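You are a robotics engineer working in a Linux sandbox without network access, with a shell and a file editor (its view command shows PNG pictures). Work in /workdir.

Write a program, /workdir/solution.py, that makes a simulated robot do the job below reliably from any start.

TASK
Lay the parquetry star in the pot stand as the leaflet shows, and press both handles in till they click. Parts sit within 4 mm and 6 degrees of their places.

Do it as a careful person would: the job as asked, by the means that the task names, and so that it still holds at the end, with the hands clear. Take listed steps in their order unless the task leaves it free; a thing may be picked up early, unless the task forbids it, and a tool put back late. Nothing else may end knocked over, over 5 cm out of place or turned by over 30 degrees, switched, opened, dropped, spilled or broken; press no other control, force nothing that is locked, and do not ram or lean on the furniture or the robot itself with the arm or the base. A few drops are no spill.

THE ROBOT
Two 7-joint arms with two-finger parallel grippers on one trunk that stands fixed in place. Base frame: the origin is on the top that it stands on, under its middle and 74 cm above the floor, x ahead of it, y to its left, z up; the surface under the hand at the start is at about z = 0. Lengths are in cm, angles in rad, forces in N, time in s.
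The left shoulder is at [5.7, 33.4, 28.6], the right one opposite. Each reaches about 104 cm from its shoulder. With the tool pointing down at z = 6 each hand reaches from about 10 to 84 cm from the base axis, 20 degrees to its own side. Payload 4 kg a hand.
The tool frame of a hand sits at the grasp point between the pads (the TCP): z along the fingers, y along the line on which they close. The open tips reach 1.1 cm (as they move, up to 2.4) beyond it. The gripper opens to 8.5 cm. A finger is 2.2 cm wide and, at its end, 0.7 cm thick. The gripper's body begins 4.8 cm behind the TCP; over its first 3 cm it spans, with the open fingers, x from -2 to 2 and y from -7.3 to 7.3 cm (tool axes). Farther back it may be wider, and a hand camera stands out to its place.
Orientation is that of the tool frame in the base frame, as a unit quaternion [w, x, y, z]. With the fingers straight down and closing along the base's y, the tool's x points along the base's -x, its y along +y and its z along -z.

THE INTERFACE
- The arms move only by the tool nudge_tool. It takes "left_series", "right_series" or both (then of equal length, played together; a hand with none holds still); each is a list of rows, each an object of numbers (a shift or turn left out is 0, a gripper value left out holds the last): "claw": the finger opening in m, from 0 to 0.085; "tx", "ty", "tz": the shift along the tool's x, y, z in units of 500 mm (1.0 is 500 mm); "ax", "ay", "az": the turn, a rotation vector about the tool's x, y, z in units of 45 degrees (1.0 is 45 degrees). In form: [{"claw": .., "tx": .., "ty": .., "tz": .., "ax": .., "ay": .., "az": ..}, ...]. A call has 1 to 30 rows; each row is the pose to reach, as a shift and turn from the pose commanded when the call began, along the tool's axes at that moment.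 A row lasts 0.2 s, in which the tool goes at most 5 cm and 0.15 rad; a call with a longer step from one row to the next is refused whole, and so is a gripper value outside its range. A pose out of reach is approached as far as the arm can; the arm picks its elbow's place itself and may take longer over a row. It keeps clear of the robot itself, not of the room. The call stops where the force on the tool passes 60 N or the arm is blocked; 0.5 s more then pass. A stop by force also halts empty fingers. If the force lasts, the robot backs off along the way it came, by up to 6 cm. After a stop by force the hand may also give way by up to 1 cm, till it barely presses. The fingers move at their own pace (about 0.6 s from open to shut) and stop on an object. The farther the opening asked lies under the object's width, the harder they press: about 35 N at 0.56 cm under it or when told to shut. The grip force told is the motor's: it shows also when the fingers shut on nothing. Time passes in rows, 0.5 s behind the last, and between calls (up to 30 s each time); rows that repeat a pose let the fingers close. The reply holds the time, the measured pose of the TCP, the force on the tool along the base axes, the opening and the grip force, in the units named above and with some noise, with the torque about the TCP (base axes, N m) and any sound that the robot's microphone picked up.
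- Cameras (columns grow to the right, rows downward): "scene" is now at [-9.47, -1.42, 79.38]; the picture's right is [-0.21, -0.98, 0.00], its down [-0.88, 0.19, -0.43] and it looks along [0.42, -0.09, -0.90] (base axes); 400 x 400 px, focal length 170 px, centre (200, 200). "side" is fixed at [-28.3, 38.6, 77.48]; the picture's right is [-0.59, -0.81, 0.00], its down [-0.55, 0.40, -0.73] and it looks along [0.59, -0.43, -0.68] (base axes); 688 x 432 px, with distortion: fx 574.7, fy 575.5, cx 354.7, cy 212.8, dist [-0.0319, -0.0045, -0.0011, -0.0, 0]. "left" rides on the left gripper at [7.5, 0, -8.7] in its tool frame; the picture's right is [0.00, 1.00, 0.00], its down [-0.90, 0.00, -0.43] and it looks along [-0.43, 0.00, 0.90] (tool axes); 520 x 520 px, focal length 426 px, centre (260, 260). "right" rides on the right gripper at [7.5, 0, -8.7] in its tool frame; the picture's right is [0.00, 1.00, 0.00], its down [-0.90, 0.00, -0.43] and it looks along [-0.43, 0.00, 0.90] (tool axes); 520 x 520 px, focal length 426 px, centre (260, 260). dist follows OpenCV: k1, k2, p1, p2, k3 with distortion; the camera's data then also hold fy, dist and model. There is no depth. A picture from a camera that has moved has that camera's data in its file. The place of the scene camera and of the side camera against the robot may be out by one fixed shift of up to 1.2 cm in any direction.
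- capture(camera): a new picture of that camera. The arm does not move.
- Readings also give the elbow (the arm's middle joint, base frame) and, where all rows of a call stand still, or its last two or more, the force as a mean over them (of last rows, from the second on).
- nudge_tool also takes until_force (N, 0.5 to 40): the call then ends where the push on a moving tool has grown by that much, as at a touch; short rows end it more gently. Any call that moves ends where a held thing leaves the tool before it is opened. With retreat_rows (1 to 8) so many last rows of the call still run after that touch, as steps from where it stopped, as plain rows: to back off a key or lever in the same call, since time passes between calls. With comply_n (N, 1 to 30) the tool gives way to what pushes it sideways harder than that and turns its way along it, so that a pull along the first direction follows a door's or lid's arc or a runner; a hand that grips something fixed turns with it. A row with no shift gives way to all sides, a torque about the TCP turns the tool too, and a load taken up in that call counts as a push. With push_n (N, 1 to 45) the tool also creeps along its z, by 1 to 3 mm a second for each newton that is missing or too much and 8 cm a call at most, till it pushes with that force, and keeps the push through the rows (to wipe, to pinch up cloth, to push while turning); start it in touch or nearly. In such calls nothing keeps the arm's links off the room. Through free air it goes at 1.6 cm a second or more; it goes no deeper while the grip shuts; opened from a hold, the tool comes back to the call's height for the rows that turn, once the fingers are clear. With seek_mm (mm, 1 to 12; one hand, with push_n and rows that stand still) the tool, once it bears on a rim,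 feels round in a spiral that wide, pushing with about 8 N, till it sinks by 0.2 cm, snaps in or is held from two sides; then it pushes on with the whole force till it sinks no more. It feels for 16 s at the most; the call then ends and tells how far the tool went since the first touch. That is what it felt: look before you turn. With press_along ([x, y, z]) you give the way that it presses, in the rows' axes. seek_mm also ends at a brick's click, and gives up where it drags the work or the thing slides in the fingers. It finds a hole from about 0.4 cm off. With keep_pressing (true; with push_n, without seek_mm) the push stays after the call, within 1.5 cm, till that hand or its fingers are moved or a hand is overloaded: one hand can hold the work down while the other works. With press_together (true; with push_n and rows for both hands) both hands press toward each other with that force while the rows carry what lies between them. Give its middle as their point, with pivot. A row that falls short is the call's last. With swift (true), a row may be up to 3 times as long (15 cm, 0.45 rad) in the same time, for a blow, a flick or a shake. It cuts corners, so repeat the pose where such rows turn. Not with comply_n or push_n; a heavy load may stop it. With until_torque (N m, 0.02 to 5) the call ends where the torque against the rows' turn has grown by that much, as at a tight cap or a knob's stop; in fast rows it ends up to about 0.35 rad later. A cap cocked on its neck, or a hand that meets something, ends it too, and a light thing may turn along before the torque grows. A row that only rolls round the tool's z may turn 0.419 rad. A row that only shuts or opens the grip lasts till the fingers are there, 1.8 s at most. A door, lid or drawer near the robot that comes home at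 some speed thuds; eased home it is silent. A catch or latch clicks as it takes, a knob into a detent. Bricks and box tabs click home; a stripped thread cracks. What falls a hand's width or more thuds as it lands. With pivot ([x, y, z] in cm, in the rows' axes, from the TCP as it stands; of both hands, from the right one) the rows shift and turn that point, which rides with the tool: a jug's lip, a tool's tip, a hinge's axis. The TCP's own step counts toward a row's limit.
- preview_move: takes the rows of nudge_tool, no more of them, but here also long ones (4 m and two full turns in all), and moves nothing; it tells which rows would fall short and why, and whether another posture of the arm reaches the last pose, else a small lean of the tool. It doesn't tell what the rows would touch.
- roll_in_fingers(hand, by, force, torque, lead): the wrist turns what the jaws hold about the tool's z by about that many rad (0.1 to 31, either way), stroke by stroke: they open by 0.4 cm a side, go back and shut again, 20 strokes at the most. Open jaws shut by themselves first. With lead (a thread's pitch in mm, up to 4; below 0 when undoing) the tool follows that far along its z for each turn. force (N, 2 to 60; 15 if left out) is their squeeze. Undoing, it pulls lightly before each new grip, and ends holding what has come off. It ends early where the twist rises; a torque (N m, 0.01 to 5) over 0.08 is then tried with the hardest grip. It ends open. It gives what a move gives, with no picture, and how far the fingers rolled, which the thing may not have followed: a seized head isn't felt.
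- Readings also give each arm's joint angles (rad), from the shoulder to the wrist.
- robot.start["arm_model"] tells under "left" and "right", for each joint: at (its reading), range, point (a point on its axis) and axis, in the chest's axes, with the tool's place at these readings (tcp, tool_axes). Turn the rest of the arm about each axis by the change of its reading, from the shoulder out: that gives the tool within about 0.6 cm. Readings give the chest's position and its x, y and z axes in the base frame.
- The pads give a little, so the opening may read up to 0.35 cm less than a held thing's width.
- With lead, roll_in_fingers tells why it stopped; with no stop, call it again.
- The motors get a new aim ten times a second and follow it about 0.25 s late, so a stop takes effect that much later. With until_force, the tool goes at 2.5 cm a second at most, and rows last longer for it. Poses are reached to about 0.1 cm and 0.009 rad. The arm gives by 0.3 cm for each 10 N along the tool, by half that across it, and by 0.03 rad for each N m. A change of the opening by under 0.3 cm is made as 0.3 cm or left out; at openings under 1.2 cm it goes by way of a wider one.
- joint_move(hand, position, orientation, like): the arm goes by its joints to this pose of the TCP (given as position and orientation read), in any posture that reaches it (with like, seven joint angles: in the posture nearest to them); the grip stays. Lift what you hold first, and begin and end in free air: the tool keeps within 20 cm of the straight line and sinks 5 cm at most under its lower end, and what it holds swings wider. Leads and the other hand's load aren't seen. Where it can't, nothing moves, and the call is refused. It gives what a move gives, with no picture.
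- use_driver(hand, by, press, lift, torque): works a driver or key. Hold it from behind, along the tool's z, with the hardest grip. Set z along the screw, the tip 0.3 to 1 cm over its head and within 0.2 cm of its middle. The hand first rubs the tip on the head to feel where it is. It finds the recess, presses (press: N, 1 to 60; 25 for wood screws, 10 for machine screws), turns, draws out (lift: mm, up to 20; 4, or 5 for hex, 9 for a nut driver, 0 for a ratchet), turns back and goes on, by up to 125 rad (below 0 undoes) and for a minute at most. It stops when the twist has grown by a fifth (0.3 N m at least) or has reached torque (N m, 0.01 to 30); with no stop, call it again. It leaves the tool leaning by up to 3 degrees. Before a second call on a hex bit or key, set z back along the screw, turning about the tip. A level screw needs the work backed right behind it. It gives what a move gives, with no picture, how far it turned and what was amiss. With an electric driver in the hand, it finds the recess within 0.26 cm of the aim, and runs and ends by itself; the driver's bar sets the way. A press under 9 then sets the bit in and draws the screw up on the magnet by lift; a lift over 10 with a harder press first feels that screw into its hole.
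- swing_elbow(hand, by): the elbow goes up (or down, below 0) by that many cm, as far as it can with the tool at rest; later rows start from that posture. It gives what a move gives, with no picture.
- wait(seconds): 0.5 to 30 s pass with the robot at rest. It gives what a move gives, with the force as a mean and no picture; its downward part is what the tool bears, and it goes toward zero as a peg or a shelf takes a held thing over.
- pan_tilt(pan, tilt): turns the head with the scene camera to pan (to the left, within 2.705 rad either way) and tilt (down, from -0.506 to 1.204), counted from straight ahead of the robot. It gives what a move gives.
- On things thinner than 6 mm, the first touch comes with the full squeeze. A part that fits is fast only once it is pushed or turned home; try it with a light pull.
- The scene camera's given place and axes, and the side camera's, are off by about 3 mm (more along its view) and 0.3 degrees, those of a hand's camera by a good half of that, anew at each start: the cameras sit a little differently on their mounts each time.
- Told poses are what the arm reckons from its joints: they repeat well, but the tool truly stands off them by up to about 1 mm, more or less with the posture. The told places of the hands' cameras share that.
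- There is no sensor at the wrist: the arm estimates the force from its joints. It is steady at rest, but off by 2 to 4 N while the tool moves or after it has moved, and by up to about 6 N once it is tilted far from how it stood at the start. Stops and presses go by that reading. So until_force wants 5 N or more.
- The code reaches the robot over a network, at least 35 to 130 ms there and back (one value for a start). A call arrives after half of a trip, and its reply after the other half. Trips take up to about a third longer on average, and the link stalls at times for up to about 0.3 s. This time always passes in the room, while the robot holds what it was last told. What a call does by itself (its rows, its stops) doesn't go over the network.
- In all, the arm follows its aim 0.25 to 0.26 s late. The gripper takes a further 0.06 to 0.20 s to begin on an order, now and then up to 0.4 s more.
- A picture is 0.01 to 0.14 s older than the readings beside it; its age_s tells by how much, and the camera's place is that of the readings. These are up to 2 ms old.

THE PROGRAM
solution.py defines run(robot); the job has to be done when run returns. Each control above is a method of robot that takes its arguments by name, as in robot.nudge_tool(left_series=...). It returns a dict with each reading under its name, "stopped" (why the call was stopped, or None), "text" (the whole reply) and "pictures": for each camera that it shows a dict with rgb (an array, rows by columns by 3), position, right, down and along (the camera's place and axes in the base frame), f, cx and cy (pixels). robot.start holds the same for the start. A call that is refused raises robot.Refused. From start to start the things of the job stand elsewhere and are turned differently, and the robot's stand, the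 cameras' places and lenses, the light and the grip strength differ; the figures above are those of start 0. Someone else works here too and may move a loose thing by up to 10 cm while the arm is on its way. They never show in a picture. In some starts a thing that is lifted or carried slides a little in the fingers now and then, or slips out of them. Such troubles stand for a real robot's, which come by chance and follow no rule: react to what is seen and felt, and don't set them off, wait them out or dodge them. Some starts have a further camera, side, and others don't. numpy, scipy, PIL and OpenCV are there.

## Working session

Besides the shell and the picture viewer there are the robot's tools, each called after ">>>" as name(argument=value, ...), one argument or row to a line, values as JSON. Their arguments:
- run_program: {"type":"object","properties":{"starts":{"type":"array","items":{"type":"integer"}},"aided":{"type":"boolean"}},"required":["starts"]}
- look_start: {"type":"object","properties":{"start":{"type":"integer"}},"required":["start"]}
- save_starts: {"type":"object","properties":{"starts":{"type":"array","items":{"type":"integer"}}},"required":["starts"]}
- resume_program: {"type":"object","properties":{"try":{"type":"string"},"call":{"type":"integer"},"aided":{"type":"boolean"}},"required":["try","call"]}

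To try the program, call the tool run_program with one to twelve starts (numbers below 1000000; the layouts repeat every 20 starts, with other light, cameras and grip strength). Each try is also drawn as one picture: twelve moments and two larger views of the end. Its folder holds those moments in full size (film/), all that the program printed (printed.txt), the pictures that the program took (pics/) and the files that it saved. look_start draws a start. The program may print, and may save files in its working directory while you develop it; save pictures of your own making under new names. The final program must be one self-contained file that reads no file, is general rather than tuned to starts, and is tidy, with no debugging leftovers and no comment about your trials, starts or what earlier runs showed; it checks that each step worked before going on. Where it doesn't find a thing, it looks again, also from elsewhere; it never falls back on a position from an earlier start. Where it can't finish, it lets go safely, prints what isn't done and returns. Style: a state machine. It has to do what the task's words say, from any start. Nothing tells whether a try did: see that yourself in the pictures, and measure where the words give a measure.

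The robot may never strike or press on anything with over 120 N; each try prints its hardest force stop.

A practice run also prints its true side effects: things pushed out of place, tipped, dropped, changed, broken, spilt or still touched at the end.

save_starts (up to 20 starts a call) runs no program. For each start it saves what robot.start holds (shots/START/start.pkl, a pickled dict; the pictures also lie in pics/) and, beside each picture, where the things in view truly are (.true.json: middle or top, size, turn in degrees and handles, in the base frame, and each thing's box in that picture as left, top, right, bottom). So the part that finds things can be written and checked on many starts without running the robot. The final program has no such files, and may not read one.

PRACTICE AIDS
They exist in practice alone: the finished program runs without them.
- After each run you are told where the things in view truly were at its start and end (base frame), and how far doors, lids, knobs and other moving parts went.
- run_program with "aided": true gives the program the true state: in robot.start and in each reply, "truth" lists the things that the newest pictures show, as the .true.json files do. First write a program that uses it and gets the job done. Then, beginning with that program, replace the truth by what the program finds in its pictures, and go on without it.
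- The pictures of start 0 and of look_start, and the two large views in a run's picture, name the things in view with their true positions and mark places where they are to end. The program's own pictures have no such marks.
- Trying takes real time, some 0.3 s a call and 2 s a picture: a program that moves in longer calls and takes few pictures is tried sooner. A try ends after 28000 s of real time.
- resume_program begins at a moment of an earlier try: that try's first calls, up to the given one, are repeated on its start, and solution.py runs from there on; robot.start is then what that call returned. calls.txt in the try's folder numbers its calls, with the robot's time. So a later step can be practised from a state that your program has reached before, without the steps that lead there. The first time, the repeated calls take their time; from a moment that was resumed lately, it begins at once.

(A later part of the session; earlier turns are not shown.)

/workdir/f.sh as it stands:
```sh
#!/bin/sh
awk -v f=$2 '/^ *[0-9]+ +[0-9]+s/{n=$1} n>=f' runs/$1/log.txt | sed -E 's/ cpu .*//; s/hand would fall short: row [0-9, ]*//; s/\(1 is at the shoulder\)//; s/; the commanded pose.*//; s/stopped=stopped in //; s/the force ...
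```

>>> run_program(
  starts=[546,554,600,601,602,603,604,605,607,608,609,610],
  aided=true,
)

```text
start 546: the program ran to its end; ended at 1009 s after 704 calls; force stops 0; side effects: none; picture: runs/037_start546/film.png
truly, at the start (base frame, cm): cream diamond middle [31.4, 27.6, 0.7], turned -83.0 degrees; black diamond middle [18.2, 1.5, 1.6], turned -14.0 degrees; cream diamond middle [18.2, -38.7, 1.6], turned -14.0 degrees; black diamond middle [27.0, -32.1, 1.6], turned 24.0 degrees; cream diamond middle [38.3, 2.0, 1.6], turned 127.0 degrees; black diamond middle [35.8, -38.7, 1.6], turned -8.0 degrees; red diamond middle [27.0, 2.1, 1.6], turned 24.0 degrees; red diamond middle [18.2, 8.7, 1.6], turned -14.0 degrees; red diamond middle [38.3, 18.2, 1.6], turned 174.0 degrees; red diamond middle [18.2, -31.5, 1.6], turned -14.0 degrees; red diamond middle [35.8, -31.5, 1.6], turned -8.0 degrees; red diamond middle [27.0, -39.3, 1.6], turned 24.0 degrees; bar handle middle [45.0, 11.3, 0.6], turned -106.0 degrees; bar handle middle [29.7, -52.7, 0.9], turned -56.0 degrees; parquetry leaflet middle [54.5, -15.0, 13.3], turned -90.0 degrees; pot stand middle [27.0, -15.0, 1.8], turned -90.0 degrees
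truly, at the end (base frame, cm): cream diamond middle [23.9, -13.3, 2.6], turned 150.0 degrees; black diamond middle [26.9, -11.4, 2.6], turned -90.0 degrees; cream diamond middle [27.0, -18.6, 2.6], turned -90.0 degrees; black diamond middle [23.9, -16.9, 2.6], turned 30.0 degrees; cream diamond middle [30.1, -13.2, 2.6], turned 30.0 degrees; black diamond middle [30.1, -16.8, 2.6], turned -30.0 degrees; red diamond middle [20.7, -15.0, 2.6], turned 90.0 degrees; red diamond middle [23.8, -9.6, 2.6], turned 30.0 degrees; red diamond middle [23.8, -20.5, 2.6], turned 150.0 degrees; red diamond middle [33.2, -15.0, 2.6], turned -90.0 degrees; red diamond middle [30.2, -20.4, 2.6], turned 30.0 degrees; red diamond middle [30.1, -9.6, 2.6], turned 151.0 degrees; bar handle middle [27.0, -24.8, 3.8], turned 90.0 degrees; bar handle middle [27.0, -5.2, 3.8], turned 90.0 degrees
The star is laid and both handles have clicked.
1009s sim 1010s real {'retract': 1, 'survey': 1, 'approach': 18, 'pick': 17, 'lay': 12, 'feel': 12, 'refuse': 1, 'search': 1, 'put_aside': 2, 'inspect': 2, 'insert': 2, 'press': 2}

start 554: the program ran to its end; ended at 901 s after 1061 calls; force stops 0; side effects: none; picture: runs/037_start554/film.png
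truly, at the start (base frame, cm): cream diamond middle [35.9, 27.1, 1.2], turned 73.0 degrees; black diamond middle [27.9, 8.0, 1.6], turned 101.0 degrees; cream diamond middle [23.2, -33.7, 1.6], turned -14.0 degrees; black diamond middle [32.0, -27.1, 1.6], turned 24.0 degrees; cream diamond middle [45.1, 6.2, 1.6], turned 90.0 degrees; black diamond middle [45.0, -35.4, 1.6], turned -11.0 degrees; red diamond middle [46.0, 14.4, 1.4], turned -89.0 degrees; red diamond middle [26.1, 16.4, 1.6], turned 13.0 degrees; red diamond middle [38.0, 14.6, 1.6], turned -164.0 degrees; red diamond middle [23.2, -26.5, 1.6], turned -14.0 degrees; red diamond middle [40.8, -26.5, 1.6], turned -8.0 degrees; red diamond middle [32.0, -34.3, 1.6], turned 24.0 degrees; bar handle middle [32.0, 21.2, 3.5], turned -90.0 degrees; bar handle middle [23.1, -46.1, 1.0], turned -91.0 degrees; parquetry leaflet middle [60.3, -7.0, 13.3], turned -91.0 degrees; pot stand middle [32.0, -10.0, 1.8], turned -90.0 degrees
truly, at the end (base frame, cm): cream diamond middle [28.9, -8.2, 2.6], turned -30.0 degrees; black diamond middle [32.0, -6.3, 2.6], turned 90.0 degrees; cream diamond middle [32.0, -13.6, 2.6], turned -90.0 degrees; black diamond middle [28.9, -11.8, 2.6], turned 30.0 degrees; cream diamond middle [35.0, -8.2, 2.6], turned 30.0 degrees; black diamond middle [35.2, -11.8, 2.6], turned -30.0 degrees; red diamond middle [38.3, -9.9, 2.6], turned 90.0 degrees; red diamond middle [28.8, -4.6, 2.6], turned 30.0 degrees; red diamond middle [35.1, -4.6, 2.6], turned 150.0 degrees; red diamond middle [28.8, -15.4, 2.6], turned -30.0 degrees; red diamond middle [35.1, -15.5, 2.6], turned 31.0 degrees; red diamond middle [25.8, -9.9, 2.6], turned 90.0 degrees; bar handle middle [27.0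, -27.1, 1.5], turned 134.0 degrees; bar handle middle [23.1, -46.1, 1.0], turned -91.0 degrees; pot stand middle [32.0, -10.0, 1.8], turned -90.0 degrees; parquetry project board middle [32.0, -10.0, 1.2], turned -90.0 degrees
Not done: 2 handle not in place
766s sim 953s real {'retract': 1, 'survey': 8, 'approach': 47, 'pick': 13, 'lay': 12, 'feel': 12, 'inspect': 1, 'regain_stand': 2, 'put_aside': 1, 'refuse': 34, 'search': 1}

start 600: the program ran to its end; ended at 979 s after 735 calls; force stops 0; side effects: none; picture: runs/037_start600/film.png
truly, at the start (base frame, cm): cream diamond middle [32.0, 19.3, 1.6], turned 24.0 degrees; black diamond middle [26.6, 11.5, 1.6], turned -18.0 degrees; cream diamond middle [23.2, -28.7, 1.6], turned -14.0 degrees; black diamond middle [32.0, -22.1, 1.6], turned 24.0 degrees; cream diamond middle [40.8, 11.5, 1.6], turned -8.0 degrees; black diamond middle [42.0, -31.0, 1.6], turned -164.0 degrees; red diamond middle [43.5, 28.6, 1.6], turned -171.0 degrees; red diamond middle [23.2, 21.4, 1.6], turned -170.0 degrees; red diamond middle [40.8, 18.7, 1.6], turned -8.0 degrees; red diamond middle [23.2, -21.5, 1.6], turned -14.0 degrees; red diamond middle [44.5, -22.9, 1.6], turned -121.0 degrees; red diamond middle [32.0, -29.3, 1.6], turned 24.0 degrees; bar handle middle [32.1, 31.8, 1.2], turned 111.0 degrees; bar handle middle [29.3, -47.8, 0.6], turned -20.0 degrees; parquetry leaflet middle [60.4, -0.9, 13.3], turned -88.0 degrees; pot stand middle [32.0, -5.0, 1.8], turned -90.0 degrees
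truly, at the end (base frame, cm): cream diamond middle [28.9, -3.1, 2.6], turned -30.0 degrees; black diamond middle [32.0, -1.3, 2.6], turned -90.0 degrees; cream diamond middle [32.0, -8.6, 2.6], turned -90.0 degrees; black diamond middle [28.9, -6.8, 2.6], turned 30.0 degrees; cream diamond middle [35.1, -3.2, 2.6], turned 30.0 degrees; black diamond middle [35.1, -6.8, 2.6], turned 150.0 degrees; red diamond middle [38.3, -4.9, 2.6], turned 91.0 degrees; red diamond middle [28.9, 0.5, 2.6], turned -150.0 degrees; red diamond middle [35.2, 0.5, 2.6], turned -30.0 degrees; red diamond middle [28.9, -10.4, 2.6], turned -30.0 degrees; red diamond middle [35.1, -10.4, 2.6], turned -150.0 degrees; red diamond middle [25.8, -4.9, 2.6], turned 90.0 degrees; bar handle middle [32.0, 4.8, 3.8], turned 90.0 degrees; bar handle middle [32.0, -14.8, 3.8], turned 90.0 degrees
The star is laid and both handles have clicked.
979s sim 949s real {'retract': 1, 'survey': 1, 'approach': 17, 'pick': 17, 'lay': 12, 'feel': 13, 'slide': 1, 'search': 2, 'lost': 1, 'inspect': 2, 'insert': 2, 'press': 2, 'put_aside': 1}

start 601: the program ran to its end; ended at 975 s after 663 calls; force stops 0; side effects: none; picture: runs/037_start601/film.png
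truly, at the start (base frame, cm): cream diamond middle [43.6, 35.2, 0.7], turned -73.0 degrees; black diamond middle [23.2, 11.5, 1.6], turned -14.0 degrees; cream diamond middle [23.2, -28.7, 1.6], turned -14.0 degrees; black diamond middle [32.0, -22.1, 1.6], turned 24.0 degrees; cream diamond middle [46.4, 8.6, 1.3], turned -88.0 degrees; black diamond middle [42.4, -31.5, 1.6], turned 94.0 degrees; red diamond middle [32.0, 12.1, 1.6], turned 24.0 degrees; red diamond middle [23.2, 18.7, 1.6], turned -14.0 degrees; red diamond middle [40.8, 18.7, 1.6], turned -8.0 degrees; red diamond middle [18.6, -7.6, 1.6], turned -94.0 degrees; red diamond middle [41.7, -21.6, 1.6], turned 126.0 degrees; red diamond middle [32.0, -29.3, 1.6], turned 24.0 degrees; bar handle middle [43.9, 24.7, 1.5], turned -70.0 degrees; bar handle middle [29.0, -42.1, 1.2], turned -138.0 degrees; parquetry leaflet middle [59.8, -7.5, 13.3], turned -91.0 degrees; pot stand middle [32.0, -5.0, 1.8], turned -90.0 degrees
truly, at the end (base frame, cm): cream diamond middle [35.1, -3.1, 2.6], turned -150.0 degrees; black diamond middle [32.0, -1.3, 2.6], turned -90.0 degrees; cream diamond middle [32.1, -8.6, 2.6], turned -90.0 degrees; black diamond middle [28.9, -6.7, 2.6], turned 30.0 degrees; cream diamond middle [28.9, -3.2, 2.6], turned -30.0 degrees; black diamond middle [35.2, -6.8, 2.6], turned 150.0 degrees; red diamond middle [35.2, 0.5, 2.6], turned -30.0 degrees; red diamond middle [28.9, 0.5, 2.6], turned 30.0 degrees; red diamond middle [38.4, -5.0, 2.6], turned 90.0 degrees; red diamond middle [25.8, -4.9, 2.6], turned -90.0 degrees; red diamond middle [35.1, -10.4, 2.6], turned -150.0 degrees; red diamond middle [28.9, -10.3, 2.6], turned -30.0 degrees; bar handle middle [32.0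, 4.8, 3.8], turned -90.0 degrees; bar handle middle [32.0, -14.8, 3.8], turned 90.0 degrees
The star is laid and both handles have clicked.
975s sim 922s real {'retract': 1, 'survey': 1, 'approach': 17, 'pick': 16, 'lay': 12, 'feel': 14, 'put_aside': 2, 'slide': 2, 'search': 1, 'inspect': 2, 'insert': 2, 'press': 2}

start 602: the program ran to its end; ended at 1074 s after 773 calls; force stops 0; side effects: none; picture: runs/037_start602/film.png
truly, at the start (base frame, cm): cream diamond middle [27.0, 19.3, 1.6], turned 24.0 degrees; black diamond middle [16.0, 12.1, 1.6], turned 109.0 degrees; cream diamond middle [18.2, -28.7, 1.6], turned -14.0 degrees; black diamond middle [27.0, -22.1, 1.6], turned 24.0 degrees; cream diamond middle [39.2, 17.0, 1.6], turned 10.0 degrees; black diamond middle [35.8, -28.7, 1.6], turned -8.0 degrees; red diamond middle [46.1, 25.0, 0.7], turned -165.0 degrees; red diamond middle [16.1, 21.4, 1.6], turned -93.0 degrees; red diamond middle [31.7, 32.7, 1.1], turned 112.0 degrees; red diamond middle [18.2, -21.5, 1.6], turned -14.0 degrees; red diamond middle [35.8, -21.5, 1.6], turned -8.0 degrees; red diamond middle [27.0, -29.3, 1.6], turned 24.0 degrees; bar handle middle [34.5, 25.5, 1.5], turned 82.0 degrees; bar handle middle [26.8, -41.2, 1.3], turned -65.0 degrees; parquetry leaflet middle [55.2, -9.1, 13.3], turned -87.0 degrees; pot stand middle [27.0, -5.0, 1.8], turned -90.0 degrees
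truly, at the end (base frame, cm): cream diamond middle [23.9, -3.2, 2.6], turned -30.0 degrees; black diamond middle [26.9, -1.4, 2.6], turned 90.0 degrees; cream diamond middle [26.9, -8.6, 2.6], turned -90.0 degrees; black diamond middle [30.1, -6.9, 2.6], turned -30.0 degrees; cream diamond middle [30.0, -3.2, 2.6], turned 30.0 degrees; black diamond middle [23.8, -6.8, 2.6], turned 30.0 degrees; red diamond middle [30.1, 0.3, 2.6], turned 150.0 degrees; red diamond middle [23.9, 0.4, 2.6], turned -150.0 degrees; red diamond middle [33.1, -5.0, 2.6], turned 90.0 degrees; red diamond middle [20.7, -5.0, 2.6], turned -90.0 degrees; red diamond middle [30.0, -10.5, 2.6], turned 30.0 degrees; red diamond middle [23.9, -10.5, 2.6], turned -30.0 degrees; bar handle middle [27.0, 4.8, 3.8], turned -90.0 degrees; bar handle middle [27.0, -14.8, 3.8], turned 90.0 degrees
The star is laid and both handles have clicked.
1074s sim 1049s real {'retract': 1, 'survey': 1, 'approach': 22, 'pick': 19, 'lay': 12, 'feel': 13, 'slide': 1, 'search': 1, 'put_aside': 4, 'inspect': 2, 'insert': 3, 'withdraw': 1, 'press': 2}

start 603: the program ran to its end; ended at 1259 s after 901 calls; force stops 0; side effects: none; picture: runs/037_start603/film.png
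truly, at the start (base frame, cm): cream diamond middle [32.0, 19.3, 1.6], turned 24.0 degrees; black diamond middle [23.2, 11.5, 1.6], turned -14.0 degrees; cream diamond middle [23.2, -28.7, 1.6], turned -14.0 degrees; black diamond middle [32.0, -22.1, 1.6], turned 24.0 degrees; cream diamond middle [40.8, 11.5, 1.6], turned -8.0 degrees; black diamond middle [40.8, -28.7, 1.6], turned -8.0 degrees; red diamond middle [32.0, 12.1, 1.6], turned 24.0 degrees; red diamond middle [23.2, 18.7, 1.6], turned -14.0 degrees; red diamond middle [40.8, 18.7, 1.6], turned -8.0 degrees; red diamond middle [23.2, -21.5, 1.6], turned -14.0 degrees; red diamond middle [41.5, -21.0, 1.6], turned -153.0 degrees; red diamond middle [32.0, -29.3, 1.6], turned 24.0 degrees; bar handle middle [40.9, 29.2, 1.5], turned -129.0 degrees; bar handle middle [30.7, -45.2, 0.6], turned 169.0 degrees; parquetry leaflet middle [59.4, -12.6, 13.3], turned -90.0 degrees; pot stand middle [32.0, -5.0, 1.8], turned -90.0 degrees
truly, at the end (base frame, cm): cream diamond middle [28.9, -3.2, 2.6], turned -30.0 degrees; black diamond middle [32.0, -1.3, 2.6], turned -90.0 degrees; cream diamond middle [32.1, -8.7, 2.6], turned -90.0 degrees; black diamond middle [29.0, -6.9, 2.6], turned 30.0 degrees; cream diamond middle [35.1, -3.1, 2.6], turned 30.0 degrees; black diamond middle [35.3, -6.9, 2.6], turned -30.0 degrees; red diamond middle [35.1, 0.5, 2.6], turned -30.0 degrees; red diamond middle [28.8, 0.4, 2.6], turned -150.0 degrees; red diamond middle [38.3, -5.0, 2.6], turned 90.0 degrees; red diamond middle [28.9, -10.5, 2.6], turned -30.0 degrees; red diamond middle [35.2, -10.5, 2.6], turned -150.0 degrees; red diamond middle [25.7, -5.0, 2.6], turned -91.0 degrees; bar handle middle [32.0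, 4.8, 3.8], turned -90.0 degrees; bar handle middle [32.0, -14.8, 3.8], turned 90.0 degrees
The star is laid and both handles have clicked.
1259s sim 1131s real {'retract': 1, 'survey': 1, 'approach': 20, 'pick': 20, 'lay': 12, 'feel': 18, 'slide': 6, 'search': 4, 'lost': 3, 'inspect': 5, 'put_aside': 2, 'insert': 2, 'press': 2}

start 604: the program ran to its end; ended at 907 s after 659 calls; force stops 0; side effects: none; picture: runs/037_start604/film.png
truly, at the start (base frame, cm): cream diamond middle [32.0, 14.3, 1.6], turned 24.0 degrees; black diamond middle [23.2, 6.5, 1.6], turned -14.0 degrees; cream diamond middle [23.2, -33.7, 1.6], turned -14.0 degrees; black diamond middle [32.0, -27.1, 1.6], turned 24.0 degrees; cream diamond middle [40.8, 6.5, 1.6], turned -8.0 degrees; black diamond middle [45.8, -34.6, 1.5], turned 79.0 degrees; red diamond middle [32.0, 7.1, 1.6], turned 24.0 degrees; red diamond middle [23.2, 13.7, 1.6], turned -14.0 degrees; red diamond middle [43.3, 15.6, 1.6], turned 139.0 degrees; red diamond middle [23.2, -26.5, 1.6], turned -14.0 degrees; red diamond middle [40.8, -26.5, 1.6], turned -8.0 degrees; red diamond middle [32.4, -36.4, 1.6], turned 12.0 degrees; bar handle middle [33.5, 29.5, 0.6], turned 160.0 degrees; bar handle middle [32.0, -47.5, 1.1], turned -61.0 degrees; parquetry leaflet middle [61.7, -8.7, 13.3], turned -88.0 degrees; pot stand middle [32.0, -10.0, 1.8], turned -90.0 degrees
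truly, at the end (base frame, cm): cream diamond middle [29.0, -8.1, 2.6], turned -31.0 degrees; black diamond middle [32.1, -6.3, 2.6], turned -90.0 degrees; cream diamond middle [32.1, -13.6, 2.6], turned -90.0 degrees; black diamond middle [29.0, -11.8, 2.6], turned 30.0 degrees; cream diamond middle [35.2, -8.2, 2.6], turned 30.0 degrees; black diamond middle [35.2, -11.8, 2.6], turned 150.0 degrees; red diamond middle [35.2, -4.5, 2.6], turned -30.0 degrees; red diamond middle [28.8, -4.5, 2.6], turned 30.0 degrees; red diamond middle [38.3, -10.0, 2.6], turned 90.0 degrees; red diamond middle [29.0, -15.5, 2.6], turned -30.0 degrees; red diamond middle [35.2, -15.4, 2.6], turned 30.0 degrees; red diamond middle [25.8, -10.0, 2.6], turned 89.0 degrees; bar handle middle [32.0, -0.2, 3.8], turned -90.0 degrees; bar handle middle [32.0, -19.8, 3.8], turned 90.0 degrees
The star is laid and both handles have clicked.
907s sim 901s real {'retract': 1, 'survey': 1, 'approach': 17, 'pick': 16, 'lay': 12, 'feel': 13, 'slide': 1, 'inspect': 2, 'put_aside': 2, 'insert': 2, 'press': 2}

start 605: the program ran to its end; ended at 837 s after 589 calls; force stops 0; side effects: none; picture: runs/037_start605/film.png
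truly, at the start (base frame, cm): cream diamond middle [33.1, 25.3, 1.6], turned 74.0 degrees; black diamond middle [23.2, 16.5, 1.6], turned -14.0 degrees; cream diamond middle [23.2, -23.7, 1.6], turned -14.0 degrees; black diamond middle [32.0, -17.1, 1.6], turned 24.0 degrees; cream diamond middle [37.9, 15.2, 1.6], turned -9.0 degrees; black diamond middle [42.2, -26.8, 1.6], turned -55.0 degrees; red diamond middle [33.4, 39.3, 0.7], turned 164.0 degrees; red diamond middle [23.5, 25.6, 1.6], turned -100.0 degrees; red diamond middle [40.5, 26.7, 1.6], turned 113.0 degrees; red diamond middle [23.2, -16.5, 1.6], turned -14.0 degrees; red diamond middle [42.8, -16.3, 1.6], turned 20.0 degrees; red diamond middle [32.0, -24.3, 1.6], turned 24.0 degrees; bar handle middle [50.5, 25.2, 0.6], turned 70.0 degrees; bar handle middle [38.5, -36.4, 1.2], turned -65.0 degrees; pot stand middle [32.0, 0.0, 1.8], turned -90.0 degrees; parquetry leaflet middle [59.7, -2.6, 13.3], turned -87.0 degrees
truly, at the end (base frame, cm): cream diamond middle [28.9, 1.8, 2.6], turned -30.0 degrees; black diamond middle [32.0, 3.6, 2.6], turned 90.0 degrees; cream diamond middle [32.0, -3.6, 2.6], turned -90.0 degrees; black diamond middle [28.8, -1.9, 2.6], turned 30.0 degrees; cream diamond middle [35.1, 1.8, 2.6], turned 30.0 degrees; black diamond middle [35.1, -1.8, 2.6], turned -30.0 degrees; red diamond middle [38.3, 0.0, 2.6], turned 90.0 degrees; red diamond middle [28.8, 5.4, 2.6], turned -150.0 degrees; red diamond middle [35.1, 5.4, 2.6], turned 150.0 degrees; red diamond middle [28.8, -5.5, 2.6], turned -30.0 degrees; red diamond middle [35.1, -5.5, 2.6], turned 31.0 degrees; red diamond middle [25.7, 0.0, 2.6], turned 90.0 degrees; bar handle middle [32.0, 9.8, 3.8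], turned -90.0 degrees; bar handle middle [32.0, -9.8, 3.8], turned -90.0 degrees
The star is laid and both handles have clicked.
837s sim 789s real {'retract': 1, 'survey': 1, 'approach': 14, 'pick': 14, 'lay': 12, 'feel': 13, 'slide': 1, 'inspect': 2, 'insert': 2, 'press': 2}

start 607: the program ran to its end; ended at 997 s after 696 calls; force stops 0; side effects: none; picture: runs/037_start607/film.png
truly, at the start (base frame, cm): cream diamond middle [31.7, 30.6, 0.7], turned -9.0 degrees; black diamond middle [23.2, 6.5, 1.6], turned -14.0 degrees; cream diamond middle [23.2, -33.7, 1.6], turned -14.0 degrees; black diamond middle [32.0, -27.1, 1.6], turned 24.0 degrees; cream diamond middle [46.1, 2.5, 1.3], turned 86.0 degrees; black diamond middle [40.8, -33.7, 1.6], turned -8.0 degrees; red diamond middle [33.7, 11.7, 1.6], turned -46.0 degrees; red diamond middle [23.2, 13.7, 1.6], turned -14.0 degrees; red diamond middle [42.7, 15.1, 1.6], turned -130.0 degrees; red diamond middle [23.2, -26.5, 1.6], turned -14.0 degrees; red diamond middle [43.5, -26.1, 1.6], turned 74.0 degrees; red diamond middle [32.0, -34.3, 1.6], turned 24.0 degrees; bar handle middle [40.5, 25.1, 1.2], turned 40.0 degrees; bar handle middle [39.3, -44.5, 1.7], turned -88.0 degrees; parquetry leaflet middle [61.6, -5.3, 13.3], turned -89.0 degrees; pot stand middle [32.0, -10.0, 1.8], turned -90.0 degrees
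truly, at the end (base frame, cm): cream diamond middle [28.9, -8.2, 2.6], turned -30.0 degrees; black diamond middle [32.0, -6.4, 2.6], turned -90.0 degrees; cream diamond middle [32.0, -13.7, 2.6], turned -90.0 degrees; black diamond middle [28.9, -11.9, 2.6], turned 30.0 degrees; cream diamond middle [35.1, -8.2, 2.6], turned 30.0 degrees; black diamond middle [35.0, -11.9, 2.6], turned -30.0 degrees; red diamond middle [35.1, -4.6, 2.6], turned -30.0 degrees; red diamond middle [25.8, -10.0, 2.6], turned 91.0 degrees; red diamond middle [29.0, -4.5, 2.6], turned -150.0 degrees; red diamond middle [28.9, -15.5, 2.6], turned -30.0 degrees; red diamond middle [35.2, -15.4, 2.6], turned 30.0 degrees; red diamond middle [38.2, -10.0, 2.6], turned 90.0 degrees; bar handle middle [32.0, -0.2, 3.8], turned 90.0 degrees; bar handle middle [32.0, -19.8, 3.8], turned 90.0 degrees
The star is laid and both handles have clicked.
997s sim 970s real {'retract': 1, 'survey': 1, 'approach': 19, 'pick': 17, 'lay': 12, 'feel': 13, 'put_aside': 2, 'search': 1, 'slide': 1, 'inspect': 2, 'insert': 2, 'press': 2}

start 608: the program ran to its end; ended at 921 s after 674 calls; force stops 0; side effects: none; picture: runs/037_start608/film.png
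truly, at the start (base frame, cm): cream diamond middle [41.8, 18.7, 1.6], turned 171.0 degrees; black diamond middle [23.2, 11.5, 1.6], turned -14.0 degrees; cream diamond middle [23.2, -28.7, 1.6], turned -14.0 degrees; black diamond middle [32.0, -22.1, 1.6], turned 24.0 degrees; cream diamond middle [40.8, 11.5, 1.6], turned -8.0 degrees; black diamond middle [41.9, -31.5, 1.6], turned -92.0 degrees; red diamond middle [32.0, 12.1, 1.6], turned 24.0 degrees; red diamond middle [23.2, 18.7, 1.6], turned -14.0 degrees; red diamond middle [38.1, 38.5, 0.7], turned -67.0 degrees; red diamond middle [20.8, -21.6, 1.6], turned 165.0 degrees; red diamond middle [40.8, -21.5, 1.6], turned -8.0 degrees; red diamond middle [32.0, -29.3, 1.6], turned 24.0 degrees; bar handle middle [46.4, 26.1, 1.2], turned -19.0 degrees; bar handle middle [34.1, -41.3, 1.0], turned -91.0 degrees; parquetry leaflet middle [59.3, -12.0, 13.3], turned -96.0 degrees; pot stand middle [32.0, -5.0, 1.8], turned -90.0 degrees
truly, at the end (base frame, cm): cream diamond middle [28.9, -3.1, 2.6], turned 150.0 degrees; black diamond middle [32.0, -1.4, 2.6], turned -90.0 degrees; cream diamond middle [32.0, -8.6, 2.6], turned -90.0 degrees; black diamond middle [28.9, -6.8, 2.6], turned 30.0 degrees; cream diamond middle [35.1, -3.2, 2.6], turned 30.0 degrees; black diamond middle [35.2, -6.9, 2.6], turned -30.0 degrees; red diamond middle [28.9, 0.5, 2.6], turned 30.0 degrees; red diamond middle [35.1, 0.4, 2.6], turned -30.0 degrees; red diamond middle [25.7, -5.0, 2.6], turned -89.0 degrees; red diamond middle [28.9, -10.4, 2.6], turned 150.0 degrees; red diamond middle [35.1, -10.4, 2.6], turned 30.0 degrees; red diamond middle [38.2, -5.0, 2.6], turned 90.0 degrees; bar handle middle [32.0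, 4.8, 3.8], turned -90.0 degrees; bar handle middle [32.0, -14.8, 3.8], turned 90.0 degrees
The star is laid and both handles have clicked.
921s sim 878s real {'retract': 1, 'survey': 1, 'approach': 15, 'pick': 15, 'lay': 12, 'feel': 12, 'search': 1, 'inspect': 2, 'insert': 2, 'press': 2}

start 609: the program ran to its end; ended at 899 s after 632 calls; force stops 0; side effects: none; picture: runs/037_start609/film.png
truly, at the start (base frame, cm): cream diamond middle [40.8, 31.7, 1.6], turned 121.0 degrees; black diamond middle [24.7, 22.4, 1.6], turned 165.0 degrees; cream diamond middle [23.2, -18.7, 1.6], turned -14.0 degrees; black diamond middle [32.0, -12.1, 1.6], turned 24.0 degrees; cream diamond middle [44.3, 20.1, 1.6], turned -7.0 degrees; black diamond middle [40.8, -18.7, 1.6], turned -8.0 degrees; red diamond middle [35.5, 21.8, 1.6], turned -135.0 degrees; red diamond middle [18.9, 28.9, 1.6], turned 179.0 degrees; red diamond middle [41.9, 41.5, 1.3], turned 86.0 degrees; red diamond middle [23.2, -11.5, 1.6], turned -14.0 degrees; red diamond middle [40.8, -11.5, 1.6], turned -8.0 degrees; red diamond middle [32.0, -19.3, 1.6], turned 24.0 degrees; bar handle middle [32.1, 41.0, 1.1], turned 63.0 degrees; bar handle middle [28.3, -29.7, 1.6], turned -90.0 degrees; pot stand middle [32.0, 5.0, 1.8], turned -90.0 degrees; parquetry project board middle [32.0, 5.0, 1.2], turned -90.0 degrees
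truly, at the end (base frame, cm): cream diamond middle [28.9, 6.7, 2.6], turned 149.0 degrees; black diamond middle [32.0, 8.6, 2.6], turned -91.0 degrees; cream diamond middle [32.0, 1.4, 2.6], turned -90.0 degrees; black diamond middle [35.1, 3.2, 2.6], turned -30.0 degrees; cream diamond middle [35.1, 6.8, 2.6], turned 29.0 degrees; black diamond middle [28.9, 3.1, 2.6], turned 30.0 degrees; red diamond middle [35.1, 10.5, 2.6], turned 150.0 degrees; red diamond middle [38.2, 5.0, 2.6], turned -91.0 degrees; red diamond middle [28.9, 10.4, 2.6], turned 29.0 degrees; red diamond middle [28.9, -0.4, 2.6], turned -31.0 degrees; red diamond middle [35.1, -0.4, 2.6], turned 30.0 degrees; red diamond middle [25.7, 5.0, 2.6], turned -90.0 degrees; bar handle middle [32.0, 14.8, 3.8], turned -90.0 degrees; bar handle middle [32.0, -4.8, 3.8], turned 90.0 degrees
The star is laid and both handles have clicked.
899s sim 912s real {'retract': 1, 'survey': 1, 'approach': 17, 'pick': 17, 'lay': 12, 'feel': 12, 'search': 1, 'inspect': 2, 'put_aside': 2, 'insert': 2, 'press': 2}

start 610: the program ran to its end; ended at 938 s after 688 calls; force stops 0; side effects: none; picture: runs/037_start610/film.png
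truly, at the start (base frame, cm): cream diamond middle [32.0, 14.3, 1.6], turned 24.0 degrees; black diamond middle [23.2, 6.5, 1.6], turned -14.0 degrees; cream diamond middle [23.2, -33.7, 1.6], turned -14.0 degrees; black diamond middle [32.0, -27.1, 1.6], turned 24.0 degrees; cream diamond middle [40.8, 6.5, 1.6], turned -8.0 degrees; black diamond middle [40.8, -33.7, 1.6], turned -8.0 degrees; red diamond middle [32.0, 7.1, 1.6], turned 24.0 degrees; red diamond middle [18.0, 13.7, 1.4], turned -173.0 degrees; red diamond middle [40.8, 13.7, 1.6], turned -8.0 degrees; red diamond middle [23.2, -26.5, 1.6], turned -14.0 degrees; red diamond middle [40.8, -26.5, 1.6], turned -8.0 degrees; red diamond middle [32.0, -34.3, 1.6], turned 24.0 degrees; bar handle middle [36.7, 26.6, 1.1], turned 106.0 degrees; bar handle middle [33.9, -45.2, 1.3], turned -84.0 degrees; parquetry leaflet middle [61.2, -3.8, 13.3], turned -89.0 degrees; pot stand middle [32.0, -10.0, 1.8], turned -90.0 degrees
truly, at the end (base frame, cm): cream diamond middle [29.0, -8.1, 2.6], turned -30.0 degrees; black diamond middle [32.0, -6.3, 2.6], turned -90.0 degrees; cream diamond middle [32.1, -13.7, 2.6], turned -90.0 degrees; black diamond middle [28.8, -11.8, 2.6], turned 30.0 degrees; cream diamond middle [35.1, -8.2, 2.6], turned 31.0 degrees; black diamond middle [35.1, -11.9, 2.6], turned -30.0 degrees; red diamond middle [35.2, -4.6, 2.6], turned -29.0 degrees; red diamond middle [38.4, -9.9, 2.6], turned -90.0 degrees; red diamond middle [28.9, -4.5, 2.6], turned 30.0 degrees; red diamond middle [28.9, -15.4, 2.6], turned -30.0 degrees; red diamond middle [35.2, -15.5, 2.6], turned 30.0 degrees; red diamond middle [25.7, -10.0, 2.6], turned 90.0 degrees; bar handle middle [32.0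, -0.2, 3.8], turned -90.0 degrees; bar handle middle [32.1, -19.8, 3.8], turned 90.0 degrees
The star is laid and both handles have clicked.
938s sim 943s real {'retract': 1, 'survey': 1, 'approach': 15, 'pick': 15, 'lay': 12, 'feel': 15, 'slide': 3, 'search': 2, 'withdraw': 1, 'lost': 1, 'inspect': 4, 'insert': 2, 'press': 2}
```

```bash
cd /workdir && grep -n "inspect>" runs/037_start554/log.txt | head -2; ./f.sh 037_start554 485 44 230; grep -h "way n=" runs/037*/log.txt | sed -E 's/n=[0-9]+ //; s/\.[0-9]$//' | sort | uniq -c | tr '\n' ' '
```

```text
114: 462   679s inspect>choose DDDDDDDDDDDD..[] cpu 1.9
 488   709s carry>align 
 490   709s align>regain_stand err [-0.09  0.13 -0.13] yaw 0.6 tilt 0.4/0
 491   723s regain_stand>carry 
 498   736s carry>align 
    way n=21 z 26.0
 502   736s align>regain_stand err [ 0.01  0.16 -0.04] yaw -0.4 tilt 0.3/0
 503   753s regain_stand>put_aside 
 511   766s put_aside>choose 
 518   766s choose>approach handle [ 23.11 -44.45   1.52] left w7.0/8.3 cost 2.9 -> 13 
 518   766s approach>refuse err [-0.06  0.02  0.03] yaw -1.1 tilt 73.3/72
    [519] preview "left (row 1: the arm would meet the robot's body; short by 7.8 cm and 0.0 rad; another posture of the arm reaches the last pose)"
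    [520] preview "left (row 1: the arm would meet the robot's body; short by 7.8 cm and 0.0 rad; another posture of the arm reaches the last pose)"
    [521] preview "left (row 1: the arm would meet the robot's body; short by 7.8 cm and 0.0 rad; another posture of the arm reaches the last pose)"
    [522] preview "left (row 1: the arm would meet the robot's body; short by 7.8 cm and 0.0 rad; another posture of the arm reaches the last pose)"
    [523] preview "left (row 1: the arm would meet the robot's body; short by 7.8 cm and 0.0 rad; another posture of the arm reaches the last pose)"
    [524] preview "left (row 1: the arm would meet the robot's body; short by 7.8 cm and 0.0 rad; another posture of the arm reaches the last pose)"
 524   766s refuse>choose 
 524   766s choose>approach handle [ 23.11 -44.45   1.52] right w1.2/2.8 cost 1.2 -> [ 28.   -51.95   0.65] 
 524   766s approach>refuse err [-0.06  0.02  0.03] yaw -1.1 tilt 73.3/72
    [525] preview "left (row 1: the arm would meet the robot's body; short by 7.8 cm and 0.0 rad; another posture of the arm reaches the last pose)"
    [526] preview "left (row 1: the arm would meet the robot's body; short by 7.8 cm and 0.0 rad; another posture of the arm reaches the last pose)"
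    [527] preview "left (row 1: the arm would meet the robot's body; short by 7.8 cm and 0.0 rad; another posture of the arm reaches the last pose)"
    [528] preview "left (row 1: the arm would meet the robot's body; short by 7.8 cm and 0.0 rad; another posture of the arm reaches the last pose)"
    [529] preview "left (row 1: the arm would meet the robot's body; short by 7.8 cm and 0.0 rad; another posture of the arm reaches the last pose)"
    [530] preview "left (row 1: the arm would meet the robot's body; short by 7.8 cm and 0.0 rad; another posture of the arm reaches the last pose)"
    [531] preview "left (row 1: the arm would meet the robot's body; short by 7.8 cm and 0.0 rad; another posture of the arm reaches the last pose)"
    [532] preview "left (row 1: the arm would meet the robot's body; short by 7.8 cm and 0.0 rad; another posture of the arm reaches the last pose)"
 532   766s refuse>choose 
 532   766s choose>approach handle [ 23.11 -44.45   1.52] right w1.2/2.8 cost 2.5 -> [ 28.   -51.95   0.65] 
 532   766s approach>refuse err [-0.06  0.02  0.03] yaw -1.1 tilt 73.3/72
    [533] preview "left (row 1: the arm would meet the robot's body; short by 7.8 cm and 0.0 rad; another posture of the arm reaches the last pose)"
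    [534] preview "left (row 1: the arm would meet the robot's body; short by 7.8 cm and 0.0 rad; another posture of the arm reaches the last pose)"
    [535] preview "left (row 1: the arm would meet the robot's body; short by 7.8 cm and 0.0 rad; another posture of the arm reaches the last pose)"
    [536] preview "left (row 1: the arm would meet the robot's body; short by 7.8 cm and 0.0 rad; another posture of the arm reaches the last pose)"
    [537] preview "left (row 1: the arm would meet the robot's body; short by 7.8 cm and 0.0 rad; another posture of the arm reaches the last pose)"
    [538] preview "left (row 1: the arm would meet the robot's body; short by 7.8 cm and 0.0 rad; another posture of the arm reaches the last pose)"
    [539] preview "left (row 1: the arm would meet the robot's body; short by 7.8 cm and 0.0 rad; another posture of the arm reaches the last pose)"
    [540] preview "left (row 1: the arm would meet the robot's body; short by 7.8 cm and 0.0 rad; another posture of the arm reaches the last pose)"
 540   766s refuse>choose 
 540   766s choose>approach handle [ 23.11 -44.45   1.52] right w1.2/2.2 cost 3.0 -> [ 28.   -51.95   0.65] 
 540   766s approach>refuse err [-0.06  0.02  0.03] yaw -1.1 tilt 73.3/72
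    [541] preview "left (row 1: the arm would meet the robot's body; short by 7.8 cm and 0.0 rad; another posture of the arm reaches the last pose)"
    [542] preview "left (row 1: the arm would meet the robot's body; short by 7.8 cm and 0.0 rad; another posture of the arm reaches the last pose)"
    [543] preview "left (row 1: the arm would meet the robot's body; short by 7.8 cm and 0.0 rad; another posture of the arm reaches the last pose)"
      1     way NONE       1     way z 11       1     way z 26 
```

```bash
cd /workdir && wc -l src/*.py && cat src/arm.py
```

```text
   228 src/arm.py
    83 src/dbg.py
   105 src/geom.py
   594 src/job.py
   263 src/parts.py
   249 src/plan.py
   384 src/scene.py
   279 src/vision.py
  2185 total


# ---------------------------------------------------------------- arms

JOINT_LIMITS = np.array([3.05, 2.19, 3.05, 2.53, 3.05, 2.04, 3.05])
OPEN = 8.5
SHELF_FRONT, SHELF_BOTTOM, WRIST_RADIUS = 43.0, 65.0, 8.5


def finger_reach(width):
    """How far the finger tips stand out beyond the tool point at this opening."""
    return float(np.interp(width, [0, 1.3, 2.5, 3.6, 4.5, 5.5, 7.0, 8.5],
                           [2.40, 2.43, 2.40, 2.29, 2.17, 1.99, 1.61, 1.10]))


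class Arm:
    """One arm: its readings, a simple model of its joints, and its moves."""

    def __init__(self, robot, side):
        self.robot, self.side = robot, side
        model = robot.start["arm_model"][side]
        points = np.array(model["point"]) + robot.start["chest position"]
        self.links = list(zip(points, np.array(model["axis"]), model["at"]))
        self.tip = Pose(np.add(model["tcp"], robot.start["chest position"]), np.transpose(model["tool_axes"]))
        self.shoulder = np.array([points[0, 0], points[0, 1], points[1, 2]])
        self.upper = np.linalg.norm(points[3] - points[1])
        self.fore = np.linalg.norm(points[5] - points[3])
        self.hand = np.linalg.norm(np.array(model["tcp"]) - model["point"][5])
        self.sign = -np.sign(model["axis"][0][2])
        self.mount, self.tint = Pose([0, 0, 0]), None
        self.heard = ""
        self.read(robot.start)
        self.aim = self.pose

    def read(self, reply):
        w, x, y, z = reply[self.side + "_orientation"]
        self.pose = Pose(reply[self.side + "_position"], Rotation.from_quat([x, y, z, w]).as_matrix())
        self.width = reply[self.side + "_width"]
        self.force = np.array(reply[self.side + "_force"])
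        self.joints = np.array(reply[self.side + "_joint angles"])
        self.stopped = reply["stopped"]
        self.heard += " ".join(str(v) for k, v in reply.items() if "sound" in k or "heard" in k)

    def heard_click(self):
        return "snap" in self.heard or "click" in self.heard

    def bearing(self, p):
        return float(np.arctan2(p[1] - self.shoulder[1], p[0] - self.shoulder[0]))

    def posture(self, pose, side=None):
        """Joint angles that reach the pose with the elbow up, or None where it is too far.

        The wrist is bent to the given side, or else to the one that needs little roll."""
        wrist = pose.backed(self.hand).p
        v = wrist - self.shoulder
        d, a, b = np.linalg.norm(v), self.upper, self.fore
        if not abs(a - b) < d < a + b - 0.1:
            return None
        elbow = np.arccos((d * d - a * a - b * b) / (2 * a * b))
        lift = np.arccos(v[2] / d) - np.arccos((a * a + d * d - b * b) / (2 * a * d))
        bearing = self.bearing(wrist)
        M = (rot_z(bearing) @ rot_y(lift + elbow)).T @ pose.R @ rot_z(np.pi)
        side = side or (1.0 if M[0, 2] > -0.5 * abs(M[1, 2]) else -1.0)
        roll = np.arctan2(side * M[1, 2], side * M[0, 2])
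        bend = side * np.arccos(np.clip(M[2, 2], -1, 1))
        twist = np.arctan2(side * M[2, 1], -side * M[2, 0])
        s = self.sign
        return np.array([-s * bearing, lift, 0.0, elbow, s * roll, bend, s * twist])

    def tool_at(self, joints):
        pose = self.tip
        for (point, axis, at), angle in zip(self.links[::-1], joints[::-1]):
            R = turn(axis * (angle - at))
            pose = Pose(point + R @ (pose.p - point), R @ pose.R)
        return pose

    def overreach(self, pose):
        """How far the wrist stands out into the space of the wall shelf over the table."""
        x, _, z = pose.backed(self.hand).p
        below = max(0.0, SHELF_BOTTOM - z)
        return max(0.0, x + np.sqrt(WRIST_RADIUS ** 2 - below ** 2) - SHELF_FRONT) if below < WRIST_RADIUS else 0.0

    def lifted(self, pose, height):
        """The pose raised to the height, and drawn in as far as the arm's length and the shelf need."""
        if height <= pose.p[2]:
            return pose
        pose = pose.moved((height - pose.p[2]) * UP)
        wrist = pose.backed(self.hand).p
        reach = np.sqrt(max(0.0, (self.upper + self.fore - 1) ** 2 - (wrist[2] - self.shoulder[2]) ** 2))
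        pose = pose.moved(min(0.0, reach - flat_distance(wrist, self.shoulder)) * heading(self.bearing(wrist)))
        return pose.moved([-self.overreach(pose), 0, 0])

    def strain(self, pose):
        """0 for an easy pose, growing as the joints near their ends; infinite out of reach."""
        q = self.posture(pose)
        if q is None or self.overreach(pose) > 0.1:
            return np.inf
        room = JOINT_LIMITS - np.abs(q)
        if np.any(room < [0.3, 0.1, 0, 0.04, 0.2, 0.08, 0.09]) or abs(q[0]) > 2.0:
            return np.inf
        apart = min(flat_distance(p, column) for p in pose([(0, 0, -4), (6, 0, -12), (0, 0, -self.hand)])
                    for column in (self.shoulder, self.shoulder * [1, -1, 1], UP))
        if apart < 12:
            return np.inf
        near = np.maximum(0, 1 - np.append(room, apart - 12) / [1, 1, 1, 0.2, 1.5, 0.4, 2.0, 10])
        return float(np.sum(near ** 2) + 2 * max(0, 1 - q[3] / 0.65) + max(0, 1 - abs(q[5]) / 0.3))

    def spin(self, pose, q):
        """The tool's lean off straight down, and its turn counted from the middle of the wrist's range."""
        lean = swing(-UP, pose.R[:, 2])
        wound = 0.0 if q is None else -self.sign * (q[4] + q[6])
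        return lean, wound + wrap(Pose(pose.p, turn(-lean) @ pose.R).yaw - self.bearing(pose.p) - wound)

    def way(self, start, joints, goal, via=()):
        """Way points to the goal that keep off the own shoulder and the ends of the wrist's range."""
        (lean_a, spin_a), (lean_b, spin_b) = self.spin(start, joints), self.spin(goal, self.posture(goal))
        inner = min(28.0, flat_distance(start.p, self.shoulder), flat_distance(goal.p, self.shoulder))
        corners = np.array([start.p, *via, goal.p])
        gone = np.append(0, np.cumsum(np.linalg.norm(np.diff(corners, axis=0), axis=1)))
        n = 1 + int(max(gone[-1] / 3, abs(spin_b - spin_a) / 0.25, np.linalg.norm(lean_b - lean_a) / 0.2))
        way = []
        for t in np.arange(1, n) / n:
            p = np.array([np.interp(t * gone[-1], gone, values) for values in corners.T])
            p += heading(self.bearing(p)) * max(0.0, inner - flat_distance(p, self.shoulder))
            level = hand_down(p, self.bearing(p) + spin_a + t * (spin_b - spin_a))
            way.append(Pose(p, turn(lean_a + t * (lean_b - lean_a)) @ level.R))
        return [start, *way, goal]

    def keeps_wrist(self, way, joints, bend=0.15):
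        """Whether the wrist stays bent to the same side all the way."""
        return all(q is not None and q[5] * np.sign(joints[5]) > bend for q in map(self.posture, way[1:]))

    def carries_low(self, start, goal):
        """Whether a straight way leads from one pose to the other, without a swing by the joints."""
        joints = self.posture(start)
        return self.keeps_wrist([self.lifted(pose, 9) for pose in self.way(start, joints, goal)], joints, 0.22)

    def series(self, poses, claw=None):
        """The poses as rows for this hand; their turns run on past half a turn."""
        rows, last = [], np.zeros(3)
        for pose in poses:
            local = self.aim.inverse() @ pose
            spin = rotvec(local.R)
            last = min((spin, spin - 2 * np.pi * unit(spin)), key=lambda v: np.linalg.norm(v - last))
            rows.append(dict(zip(("tx", "ty", "tz", "ax", "ay", "az"), map(float, [*local.p / 50, *last / rad(45)]))))
            if claw is not None:
                rows[-1]["claw"] = float(np.clip(claw / 100, 0, 0.085))
        return {self.side + "_series": rows}

    def steps(self, way, step, angle):
        """The way cut into steps of at most that length and turn."""
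        out, last = [], self.aim
        for pose in way:
            shift, spin = pose.p - last.p, rotvec(pose.R @ last.R.T)
            n = 1 + int(max(np.linalg.norm(shift) / step, np.linalg.norm(spin) / angle))
            out += [Pose(last.p + shift * k / n, turn(spin * k / n) @ last.R) for k in range(1, n + 1)]
            last = pose
        return out

    def can_follow(self, way):
        picks = np.unique(np.linspace(0, len(way) - 1, min(30, len(way))).round().astype(int))
        try:
            reply = self.robot.preview_move(**self.series([way[k] for k in picks]))
        except self.robot.Refused:
            return False
        return "short" not in reply["text"]

    def is_near(self, goal):
        return np.linalg.norm(self.pose.p - goal.p) < 0.35 and np.linalg.norm(rotvec(self.pose.R @ goal.R.T)) < 0.03

    def settle(self, reply, goal):
        """Takes in the reply to a move, and tells whether the goal was reached."""
        self.read(reply)
        arrived = not self.stopped and self.is_near(goal)
        self.aim = goal if arrived else self.pose
        return arrived

    def follow(self, way, step=4.0, claw=None, hold=0, **options):
        """Moves through the way points, and tells whether the last was reached."""
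        poses = self.steps(way, step, 0.13)
        poses += poses[-1:] * hold
        while poses:
            turned = [np.linalg.norm(rotvec(self.aim.R.T @ pose.R)) > 2.6 for pose in poses[:30]]
            count = turned.index(True) if True in turned else 30
            part, poses = poses[:count], poses[count:]
            if not self.settle(self.robot.nudge_tool(**self.series(part, claw), **options), part[-1]):
                return False
        return True

    def move(self, pose, **options):
        return self.follow([pose], **options)

    def catch_up(self, goal):
        """Goes the rest of the way where the arm has merely lagged behind."""
        return not self.stopped and np.linalg.norm(self.pose.p - goal.p) < 2 and self.move(goal)

    def move_exactly(self, pose, point, tolerance=0.04, **options):
        """Moves there, and corrects until a point of the tool frame lies within the tolerance."""
        arrived = self.move(pose, **options)
        for _ in range(7):
            error = pose(point) - self.pose(point)
            if not arrived or np.linalg.norm(error * [1, 1, 0.5]) < tolerance:
                break
            self.aim = pose.moved(-0.6 * error)
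            arrived = self.move(pose, **options)
        return arrived

    def grip(self, width):
        self.move(self.aim, claw=width)

    def raise_elbow(self):
        self.settle(self.robot.swing_elbow(hand=self.side, by=30), self.aim)

    def look(self):
        picture = self.robot.capture(camera=self.side)["pictures"][self.side]
        return View(picture, self.pose, self.width, self.mount, self.tint)

    def swing_to(self, pose, joints):
        """Goes to the pose by the joints, in three legs, and tells whether it is there with the wrist bent alike."""
        legs = [(self.tool_at(q), q) for q in np.linspace(self.joints, joints, 4)[1:-1]]
        for end, like in [*legs, (pose, joints)]:
            x, y, z, w = map(float, Rotation.from_matrix(end.R).as_quat())
            with contextlib.suppress(self.robot.Refused):
                self.settle(self.robot.joint_move(hand=self.side, position=end.p.tolist(), orientation=[w, x, y, z],
                                                  like=like.tolist()), end)
            if self.stopped:
                return False
        return (self.is_near(pose) or self.catch_up(pose)) and self.joints[5] * joints[5] > 0
```

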